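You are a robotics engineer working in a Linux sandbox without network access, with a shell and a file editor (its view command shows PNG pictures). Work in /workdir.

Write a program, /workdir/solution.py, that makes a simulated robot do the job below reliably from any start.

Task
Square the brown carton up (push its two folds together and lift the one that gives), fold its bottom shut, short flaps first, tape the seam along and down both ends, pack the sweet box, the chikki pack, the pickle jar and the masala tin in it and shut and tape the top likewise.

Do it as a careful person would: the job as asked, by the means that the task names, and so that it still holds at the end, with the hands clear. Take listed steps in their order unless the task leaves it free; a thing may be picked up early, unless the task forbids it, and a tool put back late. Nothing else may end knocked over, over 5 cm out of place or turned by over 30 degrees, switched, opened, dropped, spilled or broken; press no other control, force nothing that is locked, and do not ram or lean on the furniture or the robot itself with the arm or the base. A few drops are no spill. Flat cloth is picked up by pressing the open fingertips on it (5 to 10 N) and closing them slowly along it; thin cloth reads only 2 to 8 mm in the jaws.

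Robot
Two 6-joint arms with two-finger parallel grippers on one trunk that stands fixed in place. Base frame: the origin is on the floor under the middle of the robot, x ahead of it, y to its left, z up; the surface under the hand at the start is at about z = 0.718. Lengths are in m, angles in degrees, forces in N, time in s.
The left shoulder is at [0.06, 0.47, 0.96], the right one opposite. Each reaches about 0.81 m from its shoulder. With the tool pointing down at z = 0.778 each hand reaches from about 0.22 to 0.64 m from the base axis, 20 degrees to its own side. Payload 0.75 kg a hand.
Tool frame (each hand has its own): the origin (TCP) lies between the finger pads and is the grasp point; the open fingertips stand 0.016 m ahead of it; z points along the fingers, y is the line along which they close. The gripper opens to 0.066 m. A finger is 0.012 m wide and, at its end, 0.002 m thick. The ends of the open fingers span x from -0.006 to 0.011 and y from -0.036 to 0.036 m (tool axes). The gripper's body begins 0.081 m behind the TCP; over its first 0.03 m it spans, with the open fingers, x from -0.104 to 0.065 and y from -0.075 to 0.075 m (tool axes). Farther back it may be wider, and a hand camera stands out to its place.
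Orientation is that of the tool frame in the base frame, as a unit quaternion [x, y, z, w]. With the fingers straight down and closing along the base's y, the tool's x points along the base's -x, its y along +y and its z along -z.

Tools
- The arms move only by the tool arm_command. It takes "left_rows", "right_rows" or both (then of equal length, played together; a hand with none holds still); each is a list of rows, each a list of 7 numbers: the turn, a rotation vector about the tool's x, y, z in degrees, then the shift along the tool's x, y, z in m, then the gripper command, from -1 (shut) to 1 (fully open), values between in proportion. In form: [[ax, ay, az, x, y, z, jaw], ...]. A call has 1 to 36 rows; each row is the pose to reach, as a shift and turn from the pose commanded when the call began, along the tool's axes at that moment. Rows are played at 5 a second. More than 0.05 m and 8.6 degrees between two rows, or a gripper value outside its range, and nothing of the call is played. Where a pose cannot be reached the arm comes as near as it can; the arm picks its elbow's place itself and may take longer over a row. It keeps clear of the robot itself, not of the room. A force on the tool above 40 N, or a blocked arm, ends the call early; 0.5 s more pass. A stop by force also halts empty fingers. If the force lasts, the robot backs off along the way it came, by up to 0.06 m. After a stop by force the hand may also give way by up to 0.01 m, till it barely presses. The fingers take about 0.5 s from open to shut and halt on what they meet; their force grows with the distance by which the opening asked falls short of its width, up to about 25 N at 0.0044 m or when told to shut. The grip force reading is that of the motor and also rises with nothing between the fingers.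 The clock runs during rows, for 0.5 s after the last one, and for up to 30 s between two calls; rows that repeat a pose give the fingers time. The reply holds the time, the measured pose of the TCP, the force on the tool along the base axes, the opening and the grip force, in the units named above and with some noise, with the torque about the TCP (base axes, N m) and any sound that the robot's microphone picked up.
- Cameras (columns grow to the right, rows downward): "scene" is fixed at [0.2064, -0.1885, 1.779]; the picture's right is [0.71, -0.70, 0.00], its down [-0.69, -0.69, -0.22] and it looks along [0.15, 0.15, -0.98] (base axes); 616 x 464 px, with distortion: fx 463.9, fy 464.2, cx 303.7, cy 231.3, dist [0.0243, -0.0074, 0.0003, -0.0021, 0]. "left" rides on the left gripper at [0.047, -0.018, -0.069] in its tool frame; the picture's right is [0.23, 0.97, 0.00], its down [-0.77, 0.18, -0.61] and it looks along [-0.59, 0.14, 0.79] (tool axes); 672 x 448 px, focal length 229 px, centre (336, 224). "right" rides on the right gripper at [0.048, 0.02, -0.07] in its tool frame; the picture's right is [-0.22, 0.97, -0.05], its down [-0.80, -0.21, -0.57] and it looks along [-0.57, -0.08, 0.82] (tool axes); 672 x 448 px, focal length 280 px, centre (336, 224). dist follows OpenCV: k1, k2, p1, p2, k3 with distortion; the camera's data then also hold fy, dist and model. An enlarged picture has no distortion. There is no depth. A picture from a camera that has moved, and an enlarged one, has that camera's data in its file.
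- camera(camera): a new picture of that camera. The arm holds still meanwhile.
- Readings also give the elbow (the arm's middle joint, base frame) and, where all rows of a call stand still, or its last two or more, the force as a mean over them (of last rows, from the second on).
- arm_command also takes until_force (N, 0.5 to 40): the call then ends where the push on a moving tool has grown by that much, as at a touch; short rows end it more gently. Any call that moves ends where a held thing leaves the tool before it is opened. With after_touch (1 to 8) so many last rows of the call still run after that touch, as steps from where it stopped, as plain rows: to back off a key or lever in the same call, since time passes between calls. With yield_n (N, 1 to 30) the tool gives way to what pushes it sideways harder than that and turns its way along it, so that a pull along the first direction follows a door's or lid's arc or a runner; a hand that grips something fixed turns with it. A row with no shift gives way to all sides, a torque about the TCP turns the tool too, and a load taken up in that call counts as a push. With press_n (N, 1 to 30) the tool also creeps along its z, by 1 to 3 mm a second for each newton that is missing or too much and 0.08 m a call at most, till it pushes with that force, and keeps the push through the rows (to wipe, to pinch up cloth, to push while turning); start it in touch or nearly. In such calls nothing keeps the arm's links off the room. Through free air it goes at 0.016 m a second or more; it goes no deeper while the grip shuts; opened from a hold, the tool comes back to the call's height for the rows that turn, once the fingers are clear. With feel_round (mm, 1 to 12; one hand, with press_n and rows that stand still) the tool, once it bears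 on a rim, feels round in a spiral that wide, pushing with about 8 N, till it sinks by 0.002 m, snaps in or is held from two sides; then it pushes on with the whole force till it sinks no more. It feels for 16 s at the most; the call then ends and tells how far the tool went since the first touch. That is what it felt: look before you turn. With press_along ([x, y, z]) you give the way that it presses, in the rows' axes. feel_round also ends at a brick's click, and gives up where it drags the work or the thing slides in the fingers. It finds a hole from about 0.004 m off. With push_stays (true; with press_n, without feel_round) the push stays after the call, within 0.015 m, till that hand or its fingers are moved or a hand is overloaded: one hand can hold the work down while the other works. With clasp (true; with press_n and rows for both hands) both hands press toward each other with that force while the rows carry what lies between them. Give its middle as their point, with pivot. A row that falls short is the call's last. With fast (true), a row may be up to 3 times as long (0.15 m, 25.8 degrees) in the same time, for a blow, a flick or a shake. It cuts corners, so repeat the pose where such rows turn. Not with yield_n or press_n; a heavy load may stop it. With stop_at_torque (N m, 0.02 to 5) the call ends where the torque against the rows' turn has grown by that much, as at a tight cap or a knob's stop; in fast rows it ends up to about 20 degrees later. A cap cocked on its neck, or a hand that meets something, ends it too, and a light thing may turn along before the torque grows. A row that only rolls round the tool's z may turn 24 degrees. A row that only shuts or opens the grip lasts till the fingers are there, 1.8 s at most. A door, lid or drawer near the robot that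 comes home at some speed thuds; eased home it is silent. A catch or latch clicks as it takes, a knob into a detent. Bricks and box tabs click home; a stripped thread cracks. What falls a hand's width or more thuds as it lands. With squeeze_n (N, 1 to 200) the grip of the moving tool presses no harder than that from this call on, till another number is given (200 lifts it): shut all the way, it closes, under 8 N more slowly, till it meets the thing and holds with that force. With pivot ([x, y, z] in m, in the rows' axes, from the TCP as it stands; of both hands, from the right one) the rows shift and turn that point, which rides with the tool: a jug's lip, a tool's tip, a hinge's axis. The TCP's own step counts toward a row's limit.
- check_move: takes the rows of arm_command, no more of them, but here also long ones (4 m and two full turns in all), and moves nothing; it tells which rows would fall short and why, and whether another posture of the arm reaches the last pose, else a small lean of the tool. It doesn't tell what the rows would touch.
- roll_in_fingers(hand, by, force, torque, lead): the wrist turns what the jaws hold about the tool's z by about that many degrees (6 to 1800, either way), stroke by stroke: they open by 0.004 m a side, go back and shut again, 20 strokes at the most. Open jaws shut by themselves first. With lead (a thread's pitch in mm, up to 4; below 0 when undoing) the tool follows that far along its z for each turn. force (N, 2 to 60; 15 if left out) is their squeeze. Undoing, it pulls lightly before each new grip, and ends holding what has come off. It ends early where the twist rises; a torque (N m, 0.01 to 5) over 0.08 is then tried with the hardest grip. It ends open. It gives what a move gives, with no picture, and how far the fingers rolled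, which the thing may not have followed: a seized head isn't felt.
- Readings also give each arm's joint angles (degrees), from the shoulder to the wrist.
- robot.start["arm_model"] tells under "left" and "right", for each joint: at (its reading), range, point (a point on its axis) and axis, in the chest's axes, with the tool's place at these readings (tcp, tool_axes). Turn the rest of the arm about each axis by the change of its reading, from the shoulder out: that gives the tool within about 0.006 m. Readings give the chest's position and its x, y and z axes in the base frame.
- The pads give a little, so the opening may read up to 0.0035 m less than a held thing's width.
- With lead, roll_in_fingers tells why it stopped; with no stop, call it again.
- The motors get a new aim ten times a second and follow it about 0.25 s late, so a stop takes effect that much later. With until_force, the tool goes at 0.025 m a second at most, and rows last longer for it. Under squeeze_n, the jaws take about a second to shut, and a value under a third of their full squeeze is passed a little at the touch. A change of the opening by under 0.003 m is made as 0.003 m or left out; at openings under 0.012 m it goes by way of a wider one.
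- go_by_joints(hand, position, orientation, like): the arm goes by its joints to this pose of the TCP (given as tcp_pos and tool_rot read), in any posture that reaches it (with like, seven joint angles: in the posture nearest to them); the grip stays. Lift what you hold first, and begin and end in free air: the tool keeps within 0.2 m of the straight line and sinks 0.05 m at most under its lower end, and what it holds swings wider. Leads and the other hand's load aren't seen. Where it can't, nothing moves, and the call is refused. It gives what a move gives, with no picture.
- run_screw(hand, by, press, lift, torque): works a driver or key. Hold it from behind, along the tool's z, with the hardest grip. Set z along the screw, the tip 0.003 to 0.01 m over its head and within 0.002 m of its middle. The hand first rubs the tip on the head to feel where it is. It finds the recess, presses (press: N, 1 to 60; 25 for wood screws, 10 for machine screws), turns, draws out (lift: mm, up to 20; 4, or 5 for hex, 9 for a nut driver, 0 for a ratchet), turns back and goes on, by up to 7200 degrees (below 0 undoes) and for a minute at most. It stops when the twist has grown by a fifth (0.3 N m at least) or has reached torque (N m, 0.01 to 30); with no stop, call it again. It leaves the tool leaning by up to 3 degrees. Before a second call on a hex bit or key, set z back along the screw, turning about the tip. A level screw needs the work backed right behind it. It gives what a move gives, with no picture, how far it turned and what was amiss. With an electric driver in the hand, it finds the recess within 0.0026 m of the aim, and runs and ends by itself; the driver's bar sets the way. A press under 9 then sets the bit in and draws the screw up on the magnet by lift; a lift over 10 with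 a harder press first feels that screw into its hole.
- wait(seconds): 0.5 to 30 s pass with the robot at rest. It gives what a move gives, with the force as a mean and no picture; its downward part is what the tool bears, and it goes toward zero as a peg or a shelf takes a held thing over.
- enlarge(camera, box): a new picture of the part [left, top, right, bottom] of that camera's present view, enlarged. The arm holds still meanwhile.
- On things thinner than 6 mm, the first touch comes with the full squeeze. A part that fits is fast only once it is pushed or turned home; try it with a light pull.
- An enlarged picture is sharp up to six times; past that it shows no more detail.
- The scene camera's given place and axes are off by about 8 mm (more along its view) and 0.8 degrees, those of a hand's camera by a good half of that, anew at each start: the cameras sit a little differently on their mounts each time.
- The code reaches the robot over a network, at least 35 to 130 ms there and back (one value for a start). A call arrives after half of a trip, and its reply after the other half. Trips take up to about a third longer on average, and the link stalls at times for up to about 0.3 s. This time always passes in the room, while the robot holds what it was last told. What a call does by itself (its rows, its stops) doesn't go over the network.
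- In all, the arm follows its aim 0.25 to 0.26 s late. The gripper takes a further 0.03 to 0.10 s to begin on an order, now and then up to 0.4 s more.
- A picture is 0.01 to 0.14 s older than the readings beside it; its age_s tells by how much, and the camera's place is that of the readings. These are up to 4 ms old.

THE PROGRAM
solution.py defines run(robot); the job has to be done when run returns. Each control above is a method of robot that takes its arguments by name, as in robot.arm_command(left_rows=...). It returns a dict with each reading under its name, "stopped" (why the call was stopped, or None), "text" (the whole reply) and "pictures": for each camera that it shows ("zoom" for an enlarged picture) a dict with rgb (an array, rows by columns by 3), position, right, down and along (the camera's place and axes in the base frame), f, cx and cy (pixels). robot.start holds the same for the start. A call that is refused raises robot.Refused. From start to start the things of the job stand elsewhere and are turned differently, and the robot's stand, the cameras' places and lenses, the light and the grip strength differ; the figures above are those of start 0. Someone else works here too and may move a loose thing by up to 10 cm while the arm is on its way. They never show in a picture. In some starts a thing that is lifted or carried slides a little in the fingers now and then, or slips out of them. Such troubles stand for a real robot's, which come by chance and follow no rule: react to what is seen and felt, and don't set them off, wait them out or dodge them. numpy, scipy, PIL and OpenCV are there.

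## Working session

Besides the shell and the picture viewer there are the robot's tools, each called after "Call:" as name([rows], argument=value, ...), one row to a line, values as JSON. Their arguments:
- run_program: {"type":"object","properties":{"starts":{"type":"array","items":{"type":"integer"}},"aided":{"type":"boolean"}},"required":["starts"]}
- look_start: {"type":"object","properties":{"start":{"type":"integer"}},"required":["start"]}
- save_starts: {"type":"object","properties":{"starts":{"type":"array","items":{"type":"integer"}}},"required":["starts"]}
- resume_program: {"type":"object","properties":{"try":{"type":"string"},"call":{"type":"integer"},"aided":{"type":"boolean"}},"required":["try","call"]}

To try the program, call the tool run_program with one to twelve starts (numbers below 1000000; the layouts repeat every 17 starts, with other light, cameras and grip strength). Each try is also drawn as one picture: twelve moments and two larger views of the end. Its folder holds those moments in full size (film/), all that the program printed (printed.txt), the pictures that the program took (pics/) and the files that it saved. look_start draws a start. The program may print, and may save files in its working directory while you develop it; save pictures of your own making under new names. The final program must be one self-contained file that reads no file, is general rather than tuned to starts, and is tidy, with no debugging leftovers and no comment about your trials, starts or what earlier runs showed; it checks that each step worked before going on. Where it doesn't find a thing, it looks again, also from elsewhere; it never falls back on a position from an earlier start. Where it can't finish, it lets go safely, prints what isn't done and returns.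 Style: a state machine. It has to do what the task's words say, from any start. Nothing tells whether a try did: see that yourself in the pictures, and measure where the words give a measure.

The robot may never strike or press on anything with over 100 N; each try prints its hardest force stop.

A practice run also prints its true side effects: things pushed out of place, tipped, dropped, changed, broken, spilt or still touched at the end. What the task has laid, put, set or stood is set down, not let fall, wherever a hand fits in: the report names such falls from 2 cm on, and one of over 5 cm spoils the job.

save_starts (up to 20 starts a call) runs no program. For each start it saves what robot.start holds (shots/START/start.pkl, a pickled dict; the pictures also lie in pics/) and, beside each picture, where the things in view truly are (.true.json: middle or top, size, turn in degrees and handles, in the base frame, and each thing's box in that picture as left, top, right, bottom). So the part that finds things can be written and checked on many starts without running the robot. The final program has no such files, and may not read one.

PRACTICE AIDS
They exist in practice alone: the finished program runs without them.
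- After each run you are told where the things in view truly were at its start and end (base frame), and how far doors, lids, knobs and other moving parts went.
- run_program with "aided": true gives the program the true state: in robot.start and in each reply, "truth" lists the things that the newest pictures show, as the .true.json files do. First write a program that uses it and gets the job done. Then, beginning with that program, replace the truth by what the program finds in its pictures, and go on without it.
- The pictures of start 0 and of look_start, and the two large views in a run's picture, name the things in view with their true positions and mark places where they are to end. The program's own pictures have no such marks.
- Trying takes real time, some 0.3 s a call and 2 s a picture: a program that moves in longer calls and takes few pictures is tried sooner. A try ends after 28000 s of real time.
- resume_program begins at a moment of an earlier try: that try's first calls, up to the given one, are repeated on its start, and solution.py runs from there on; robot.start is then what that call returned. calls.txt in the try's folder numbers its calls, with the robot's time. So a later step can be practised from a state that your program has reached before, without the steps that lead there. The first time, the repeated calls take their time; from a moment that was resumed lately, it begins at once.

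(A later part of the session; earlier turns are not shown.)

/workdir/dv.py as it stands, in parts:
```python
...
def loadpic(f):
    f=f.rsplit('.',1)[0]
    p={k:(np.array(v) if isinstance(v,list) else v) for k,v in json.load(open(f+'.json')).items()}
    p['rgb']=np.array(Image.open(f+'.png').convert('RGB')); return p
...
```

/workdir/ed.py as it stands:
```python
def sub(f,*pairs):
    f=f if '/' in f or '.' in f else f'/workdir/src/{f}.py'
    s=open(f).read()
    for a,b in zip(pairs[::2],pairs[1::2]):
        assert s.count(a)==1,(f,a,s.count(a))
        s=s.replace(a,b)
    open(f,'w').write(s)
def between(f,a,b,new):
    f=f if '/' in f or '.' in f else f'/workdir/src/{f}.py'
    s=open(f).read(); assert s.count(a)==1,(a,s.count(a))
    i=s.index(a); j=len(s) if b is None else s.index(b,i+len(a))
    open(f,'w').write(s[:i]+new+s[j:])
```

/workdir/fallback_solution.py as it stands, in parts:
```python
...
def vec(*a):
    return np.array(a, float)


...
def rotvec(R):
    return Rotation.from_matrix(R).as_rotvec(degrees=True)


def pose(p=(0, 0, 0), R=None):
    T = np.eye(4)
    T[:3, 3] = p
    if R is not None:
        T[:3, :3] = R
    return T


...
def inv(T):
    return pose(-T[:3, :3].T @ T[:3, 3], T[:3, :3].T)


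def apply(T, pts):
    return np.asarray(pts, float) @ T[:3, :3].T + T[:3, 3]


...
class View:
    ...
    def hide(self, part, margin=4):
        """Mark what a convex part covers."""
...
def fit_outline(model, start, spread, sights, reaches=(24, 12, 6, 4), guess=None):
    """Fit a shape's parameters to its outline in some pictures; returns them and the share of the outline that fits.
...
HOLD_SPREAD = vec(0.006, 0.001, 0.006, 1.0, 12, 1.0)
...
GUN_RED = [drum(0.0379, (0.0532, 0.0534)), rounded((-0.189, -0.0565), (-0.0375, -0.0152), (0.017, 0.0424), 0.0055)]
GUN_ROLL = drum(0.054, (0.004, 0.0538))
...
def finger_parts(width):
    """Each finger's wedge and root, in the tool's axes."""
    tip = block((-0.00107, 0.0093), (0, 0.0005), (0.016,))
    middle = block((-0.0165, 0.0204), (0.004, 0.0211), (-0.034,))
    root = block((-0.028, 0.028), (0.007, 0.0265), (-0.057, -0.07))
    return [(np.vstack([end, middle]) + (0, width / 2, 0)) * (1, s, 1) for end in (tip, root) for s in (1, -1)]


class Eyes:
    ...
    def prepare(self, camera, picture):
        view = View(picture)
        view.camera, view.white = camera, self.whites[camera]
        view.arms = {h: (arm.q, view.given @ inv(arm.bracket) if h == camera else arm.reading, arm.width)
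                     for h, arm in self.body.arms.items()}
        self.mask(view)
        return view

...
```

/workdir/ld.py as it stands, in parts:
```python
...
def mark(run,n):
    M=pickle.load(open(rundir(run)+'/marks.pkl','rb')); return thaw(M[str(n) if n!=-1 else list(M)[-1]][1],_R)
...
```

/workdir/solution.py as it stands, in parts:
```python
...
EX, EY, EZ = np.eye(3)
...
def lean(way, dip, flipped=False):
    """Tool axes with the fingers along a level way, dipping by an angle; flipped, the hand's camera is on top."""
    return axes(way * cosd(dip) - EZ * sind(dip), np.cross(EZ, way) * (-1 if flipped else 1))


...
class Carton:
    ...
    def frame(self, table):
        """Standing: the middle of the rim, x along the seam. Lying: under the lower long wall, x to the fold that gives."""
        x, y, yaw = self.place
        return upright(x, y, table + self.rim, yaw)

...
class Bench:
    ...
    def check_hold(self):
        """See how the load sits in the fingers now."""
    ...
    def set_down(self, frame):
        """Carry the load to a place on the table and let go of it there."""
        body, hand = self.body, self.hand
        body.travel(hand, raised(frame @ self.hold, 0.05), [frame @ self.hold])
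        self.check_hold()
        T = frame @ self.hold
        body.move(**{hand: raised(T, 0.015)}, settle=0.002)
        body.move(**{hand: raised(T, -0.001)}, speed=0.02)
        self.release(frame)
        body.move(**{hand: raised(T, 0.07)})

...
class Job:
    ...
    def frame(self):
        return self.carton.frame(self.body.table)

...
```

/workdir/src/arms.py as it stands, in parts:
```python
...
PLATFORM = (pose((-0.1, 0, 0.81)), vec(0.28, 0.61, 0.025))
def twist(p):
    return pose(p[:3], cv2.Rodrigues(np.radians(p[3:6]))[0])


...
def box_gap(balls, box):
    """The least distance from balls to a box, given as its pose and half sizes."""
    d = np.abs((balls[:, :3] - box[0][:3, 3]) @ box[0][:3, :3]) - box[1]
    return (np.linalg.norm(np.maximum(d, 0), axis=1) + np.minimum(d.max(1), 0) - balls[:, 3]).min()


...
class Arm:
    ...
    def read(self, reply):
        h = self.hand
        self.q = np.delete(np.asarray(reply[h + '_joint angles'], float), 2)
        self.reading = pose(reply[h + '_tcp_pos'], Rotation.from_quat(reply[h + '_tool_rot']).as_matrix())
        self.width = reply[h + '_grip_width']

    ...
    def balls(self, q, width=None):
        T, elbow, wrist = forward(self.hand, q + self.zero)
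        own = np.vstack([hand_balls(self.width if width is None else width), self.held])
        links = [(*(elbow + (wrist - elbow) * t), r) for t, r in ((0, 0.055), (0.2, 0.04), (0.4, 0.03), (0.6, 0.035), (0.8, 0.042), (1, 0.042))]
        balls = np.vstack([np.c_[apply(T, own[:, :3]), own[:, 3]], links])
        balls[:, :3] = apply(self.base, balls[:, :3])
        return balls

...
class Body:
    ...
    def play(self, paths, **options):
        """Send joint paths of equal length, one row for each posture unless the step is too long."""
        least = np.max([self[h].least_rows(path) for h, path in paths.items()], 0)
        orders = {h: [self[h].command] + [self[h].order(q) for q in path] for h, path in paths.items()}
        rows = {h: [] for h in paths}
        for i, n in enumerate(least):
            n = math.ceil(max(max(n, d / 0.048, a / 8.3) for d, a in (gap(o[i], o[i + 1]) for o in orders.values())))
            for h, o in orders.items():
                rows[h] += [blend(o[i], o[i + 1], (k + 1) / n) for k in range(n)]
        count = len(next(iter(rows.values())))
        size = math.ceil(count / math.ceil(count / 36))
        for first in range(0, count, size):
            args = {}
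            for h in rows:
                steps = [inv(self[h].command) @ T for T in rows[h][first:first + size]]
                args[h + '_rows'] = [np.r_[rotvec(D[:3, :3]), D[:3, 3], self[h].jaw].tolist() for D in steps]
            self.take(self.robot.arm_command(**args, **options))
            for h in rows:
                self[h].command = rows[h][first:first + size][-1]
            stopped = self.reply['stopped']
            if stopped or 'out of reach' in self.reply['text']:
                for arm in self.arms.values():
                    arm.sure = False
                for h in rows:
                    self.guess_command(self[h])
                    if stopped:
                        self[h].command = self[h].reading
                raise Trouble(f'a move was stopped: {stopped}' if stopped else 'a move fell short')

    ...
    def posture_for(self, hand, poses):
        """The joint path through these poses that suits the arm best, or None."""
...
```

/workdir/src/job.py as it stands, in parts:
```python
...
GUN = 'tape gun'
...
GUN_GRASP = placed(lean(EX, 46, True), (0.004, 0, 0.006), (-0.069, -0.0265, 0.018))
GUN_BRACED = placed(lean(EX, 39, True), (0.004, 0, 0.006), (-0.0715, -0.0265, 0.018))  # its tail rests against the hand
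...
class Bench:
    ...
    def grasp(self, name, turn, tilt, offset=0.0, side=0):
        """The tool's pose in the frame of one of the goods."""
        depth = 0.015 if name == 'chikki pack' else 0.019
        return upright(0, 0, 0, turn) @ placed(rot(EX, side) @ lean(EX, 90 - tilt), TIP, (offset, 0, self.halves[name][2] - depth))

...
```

View /workdir/tmp/a.png

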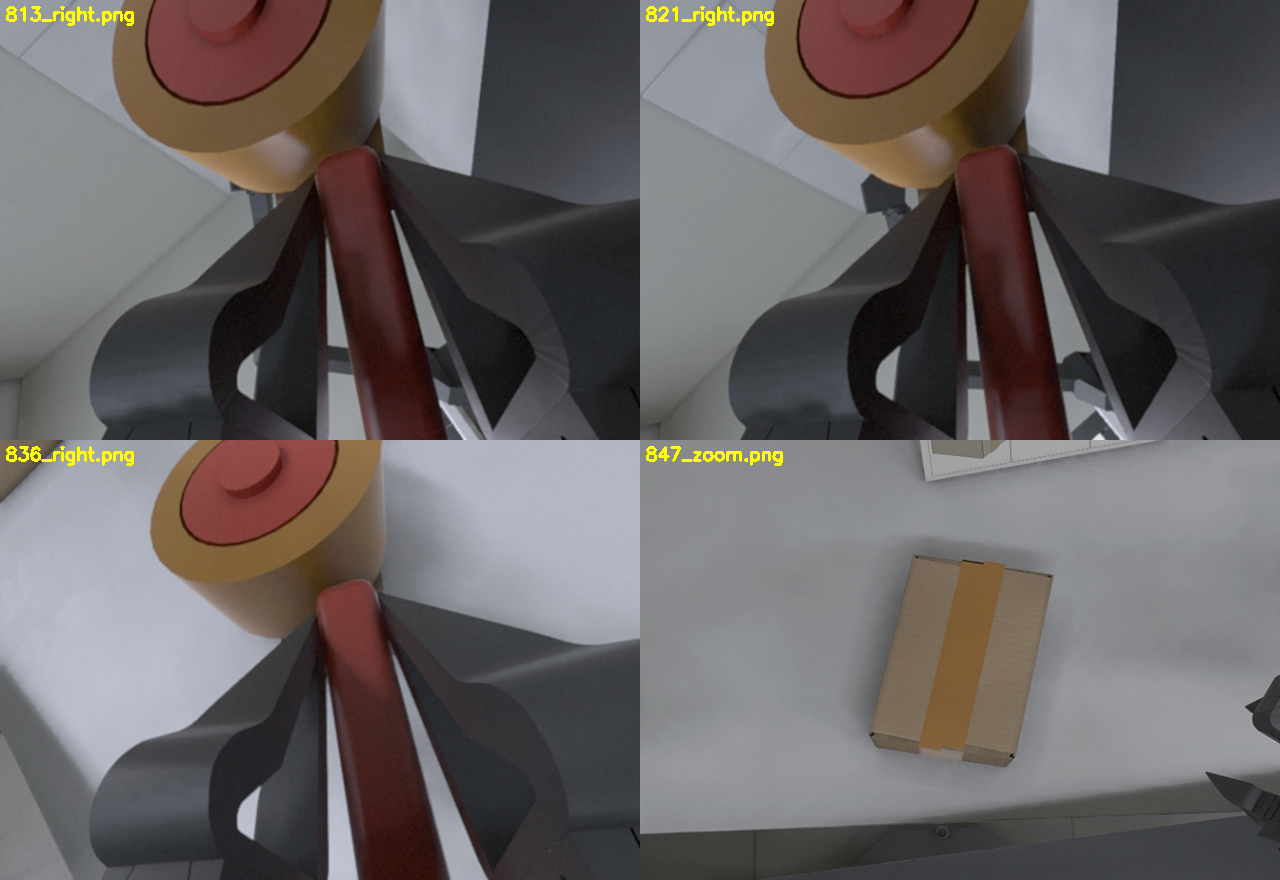

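```bash
cd /workdir && sed -n '772,789p' runs/088_start729/calls.txt | sed 's/arm_command/a/;s/ s / /' | tr '\n' ';'; echo; sed -n '/    def find_held/,/    def find_carton/p' src/eyes.py; sed -n '/for pitch in range(-10, 31/,/    def bare_places/p' src/job.py; grep -n "^GUN_GRASP\|^GUN_BRACED\|GUN_GRASP," src/job.py; grep -a "held p" runs/089_start729/log.txt | grep gun | cut -c1-100 | tail -12
```

```text
772 1305.2 a;773 1307.0 a;774 1309.2 a;775 1311.0 a;776 1317.2 a;777 1323.4 a;778 1323.5 camera;779 1324.5 a;780 1325.5 a;781 1326.8 a;782 1328.0 a;783 1329.5 wait;784 1331.1 a;785 1331.9 go_by_joints;786 1336.9 a;787 1337.7 go_by_joints;788 1344.6 a;789 1344.7 enlarge;
    def find_held(self, hand, looks, grasp, last):
        """The tool's pose in the frame of what it holds, which may have slid and swung between the pads; or None.

        looks pairs the thing's convex parts with their colour."""
        view, mount = self.shot(hand), self.body[hand].mount
        view.hidden[:] = 0
        for part in finger_parts(self.body[hand].width):
            view.hide(apply(view.pose @ inv(mount), part))
        sights, slid = [(view, colour(view)) for _, colour in looks], inv(grasp) @ last
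        p, share = max((fit_outline(lambda p: [(parts, grasp @ twist(p) @ mount) for parts, _ in looks], np.zeros(6), HOLD_SPREAD,
                                    sights, reaches, np.r_[slid[:3, 3], rotvec(slid[:3, :3])])
                        for reaches in ((12, 6, 4), (50, 30, 16, 8, 4))), key=lambda fit: fit[1])
        return grasp @ twist(p) if share > 0.4 else None

    def find_carton(self, views, carton, free):
        for pitch in range(-10, 31, 5):
            self.roll(-126, -47, pitch, (8, 0))
            if 'snap' in body.sounds:
                break
        for step in ((-145, -46, 10), (-160, 0, 15), (-160, 60, 25)):
            self.roll(*step)
        body.bear('left')
        body.move(left=shifted(body['left'].aim, (0, 0.05, 0.06)))
        self.bench.set_down(self.bench.frames[GUN])
        return self.check_tape

    def bare_places(self, view):
8:GUN_GRASP = placed(lean(EX, 46, True), (0.004, 0, 0.006), (-0.069, -0.0265, 0.018))
9:GUN_BRACED = placed(lean(EX, 39, True), (0.004, 0, 0.006), (-0.0715, -0.0265, 0.018))  # its tail rests against the hand
253:            self.graspable(GUN, 'right', GUN_GRASP, frame @ upright(0, 0, 0, turn), margin) for turn in np.linspace(-400, 400, 5) * margin)
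*[385]   held p98 tape gun s0.89 (-3 0 1) [ 0.3 -2.4  0.2] err (-0 1 1)
*[666]   held p168 tape gun s0.79 (0 0 3) [ 0.1 -5.9  0.4] err (0 -0 -1)
*[668]   held p169 tape gun s0.83 (0 0 3) [ 0.2 -5.9  0.5] err (-0 -0 0)
*[679]   held p171 tape gun s0.78 (-2 0 2) [-0.3 -2.7  0.2] err (1 -1 -1)
*[689]   held p172 tape gun s0.87 (-1 0 2) [ 0.1 -3.9  0.1] err (1 -1 -1)
*[706]   held p174 tape gun s0.87 (-1 0 2) [-0.2 -3.5  0.1] err (1 -0 -1)
*[790]   held p193 tape gun s0.79 (1 0 5) [ 0.1 -2.5  0.3] err (1 0 -1)
*[792]   held p194 tape gun s0.84 (1 0 5) [ 0.1 -2.5  0.3] err (0 0 -1)
*[803]   held p196 tape gun s0.79 (-1 0 3) [-0.2 -2.6  0.2] err (1 0 -1)
*[816]   held p197 tape gun s0.87 (-1 0 3) [-0.  -2.6  0.3] err (0 -0 -1)
*[831]   held p199 tape gun s0.87 (-1 0 4) [-0.3 -2.3  0.2] err (1 -1 -0)
*[847]   held p200 tape gun s0.85 (-1 0 3) [ 0.2 -2.3  0.2] err (-1 1 2)
```

```bash
cd /workdir && export OMP_NUM_THREADS=1 OPENBLAS_NUM_THREADS=1; cat > tmp/t729.py <<'EOF'
exec(open('ld.py').read())
J=mark((89,729),20)[0]; B,E=J.body,J.eyes; mount=B['right'].mount
looks=[(GUN_RED,red_map),([GUN_ROLL],roll_map)]; grasp=last=GUN_BRACED
for n in (813,821,836):
    view=E.prepare('right',loadpic(f'/workdir/runs/088_start729/pics/{n}_right.png')); view.hidden[:]=0
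    for part in finger_parts(0.021): view.hide(apply(view.pose@inv(mount),part))
    sights,slid=[(view,c(view)) for _,c in looks],inv(grasp)@last
    for reaches in ((12,6,4),(50,30,16,8,4),(80,50,50,30,16,8,4)):
        p,s=fit_outline(lambda p:[(parts,grasp@twist(p)@mount) for parts,_ in looks],np.zeros(6),HOLD_SPREAD,sights,reaches,np.r_[slid[:3,3],rotvec(slid[:3,:3])])
        print(n,reaches,mm(p[:3]),p[3:].round(1),round(s,2),'tcp in gun',mm((grasp@twist(p))[:3,3]))
        if n<836 and s>0.6: last=grasp@twist(p)
EOF
python3 tmp/t729.py
```

```text
813 (12, 6, 4) (11 1 -8) [-0.5  2.8 -0.2] 0.39 tcp in gun (-78 -27 32)
813 (50, 30, 16, 8, 4) (14 0 -10) [-0.5  0.6  0.1] 0.88 tcp in gun (-78 -27 36)
813 (80, 50, 50, 30, 16, 8, 4) (14 0 -10) [-0.5  0.6  0.1] 0.88 tcp in gun (-78 -27 36)
821 (12, 6, 4) (13 1 -11) [ 2.5  1.5 -1.2] 0.89 tcp in gun (-79 -27 36)
821 (50, 30, 16, 8, 4) (13 1 -11) [ 2.5  1.5 -1.2] 0.89 tcp in gun (-79 -28 36)
821 (80, 50, 50, 30, 16, 8, 4) (13 1 -11) [ 2.5  1.5 -1.2] 0.89 tcp in gun (-79 -28 36)
836 (12, 6, 4) (12 0 -16) [-0.1 11.1  0.5] 0.94 tcp in gun (-83 -27 38)
836 (50, 30, 16, 8, 4) (12 0 -16) [-0.1 11.2  0.5] 0.94 tcp in gun (-83 -27 38)
836 (80, 50, 50, 30, 16, 8, 4) (12 0 -16) [-0.1 11.1  0.5] 0.94 tcp in gun (-83 -27 38)
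```

```bash
cd /workdir && export OMP_NUM_THREADS=1 OPENBLAS_NUM_THREADS=1; cat > tmp/t729b.py <<'EOF'
exec(open('ld.py').read())
J=mark((89,729),20)[0]; B=J.body; F=J.bench.frames[GUN]; a=B['right']; a.held=np.zeros((0,4))
for nm,H in (('grasp',GUN_GRASP),('braced',GUN_BRACED),('slid',GUN_BRACED@twist(vec(.012,0,-.016,0,11.1,0))),('slid, braced turn',GUN_BRACED@twist(vec(.012,0,-.016,0,0,0)))):
    T=F@H; q=B.posture_for('right',[T])[0]; b=a.balls(q,0.021)
    print(nm,round(math.degrees(math.asin(-T[2,2]))),'lowest',mm([(b[:,2]-b[:,3]).min()-B.table]),'platform',mm([box_gap(b,PLATFORM)]),q.round())
EOF
python3 tmp/t729b.py
```

```text
grasp 46 lowest (8) platform (132) [-45.  38. 115.  67.  47.  36.]
braced 39 lowest (-11) platform (126) [-48.  42. 114.  71.  54.  30.]
slid 28 lowest (-20) platform (119) [-52.  44. 113.  74.  65.  25.]
slid, braced turn 39 lowest (8) platform (124) [-49.  38. 115.  69.  55.  32.]
```

```bash
cd /workdir && export OMP_NUM_THREADS=1 OPENBLAS_NUM_THREADS=1; python3 - <<'EOF'
exec(open('ed.py').read())
sub('job','''        self.check_hold()
        T = frame @ self.hold
''','''        self.check_hold()
        T = frame @ self.hold
        if self.load == GUN:  # it swings level by itself, whereas a flatter hand would meet the table
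            T[:3, :3] = frame[:3, :3] @ lean(EX, 42, True)
''')
EOF
./build.sh && timeout 500 python3 sim.py "range(17)" 300 2>&1 | cut -c1-110 | tail -24; diff solution.py old/solution_088.py | grep -c '^[<>]'
```

```text
2189 lines, longest 165 31 over 140
(3, 303) 1018s drags 3 pack 5 sL0 cL20 mL15 tR0 tR0
(4, 304) 968s drags 1 pack 5 pL0 cL33 mL0 tR0 tR0
(5, 305) 952s drags 1 pack 5 sL0 cL30 pL0 tR0 tR0
(6, 306) 1020s drags 4 pack 5 sL0 cL14 pL0 mL15
(7, 307) 939s drags 1 pack 5 sL0 cL15 pL0 tR12 tR12
(8, 308) 963s drags 1 pack 5 sL0 cL15 pL30 mL0
(9, 309) 964s drags 1 pack 5 sL0 cL30 pL0 mL0 tR0 tR0
(10, 310) 1022s drags 2 pack 7 cL0 mL0 tR0 tR0
(11, 311) 963s drags 1 pack 5 cL0 pL0 mL0 tR0 tR0
(12, 312) 961s drags 1 pack 5 sL0 cL15 pL0 mL0
(13, 313) 939s drags 1 pack 5 pL0 mL0 tR0 tR0
(14, 314) 1008s drags 1 pack 6 sL14 cL0 pR15 pL15 mL42
(15, 315) 932s drags 1 pack 5 sL0 pL30 mL0
(16, 316) 974s drags 1 pack 5 sL0 cL0 pL0 mL15 tR0 tR0
slack elbow |q5| platform leaflet arm
('clear_table', 'left') [  3.6  38.    9.8  19.8  75.9 388.6]
('slide_flat', 'left') [  4.2  39.7  13.2  34.8 200.5  43.4]
('stand_up', 'right') [ 26.2  41.2  22.4  -2.1 223.2 159.5]
('take_gun', 'right') [ 14.2  76.8  17.6  29.5   9.6 142.3]
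('tape', 'right') [ 13.2  51.3  21.7  24.6  10.5 -14.6]
('tape', 'left') [ 27.2  75.   43.7 148.  272.4 -16. ]
('turn_over', 'right') [ 19.4  85.   39.2  -1.2 198.7 153.6]
('tape2', 'right') [ 11.6  59.6  20.8  -4.3  10.4 -16.1]
('tape2', 'left') [ 16.2  70.3  49.5 141.6 214.3 -17.1]
29
```

```bash
cd /workdir && export OMP_NUM_THREADS=1 OPENBLAS_NUM_THREADS=1; timeout 300 python3 sim.py "range(3)" 300 2>&1 | head -3; grep -c "Spy\|truth\|pickle.load\|open(" solution.py; tail -5 solution.py
```

```text
(0, 300) 895s drags 1 pack 5 sL0 cL0 mL0
(1, 301) 992s drags 1 pack 5 sL0 cL0 pL0 mL15 tR0 tR0
(2, 302) 972s drags 1 pack 5 sL0 cL0 mL0 tR0 tR0
0
    state = job.survey
    while state:
        state = job.step(state)
    undone = [step for step in STEPS if step not in job.done]
    print('Not done: ' + ', '.join(undone) if undone else 'The carton is packed and taped.')
```

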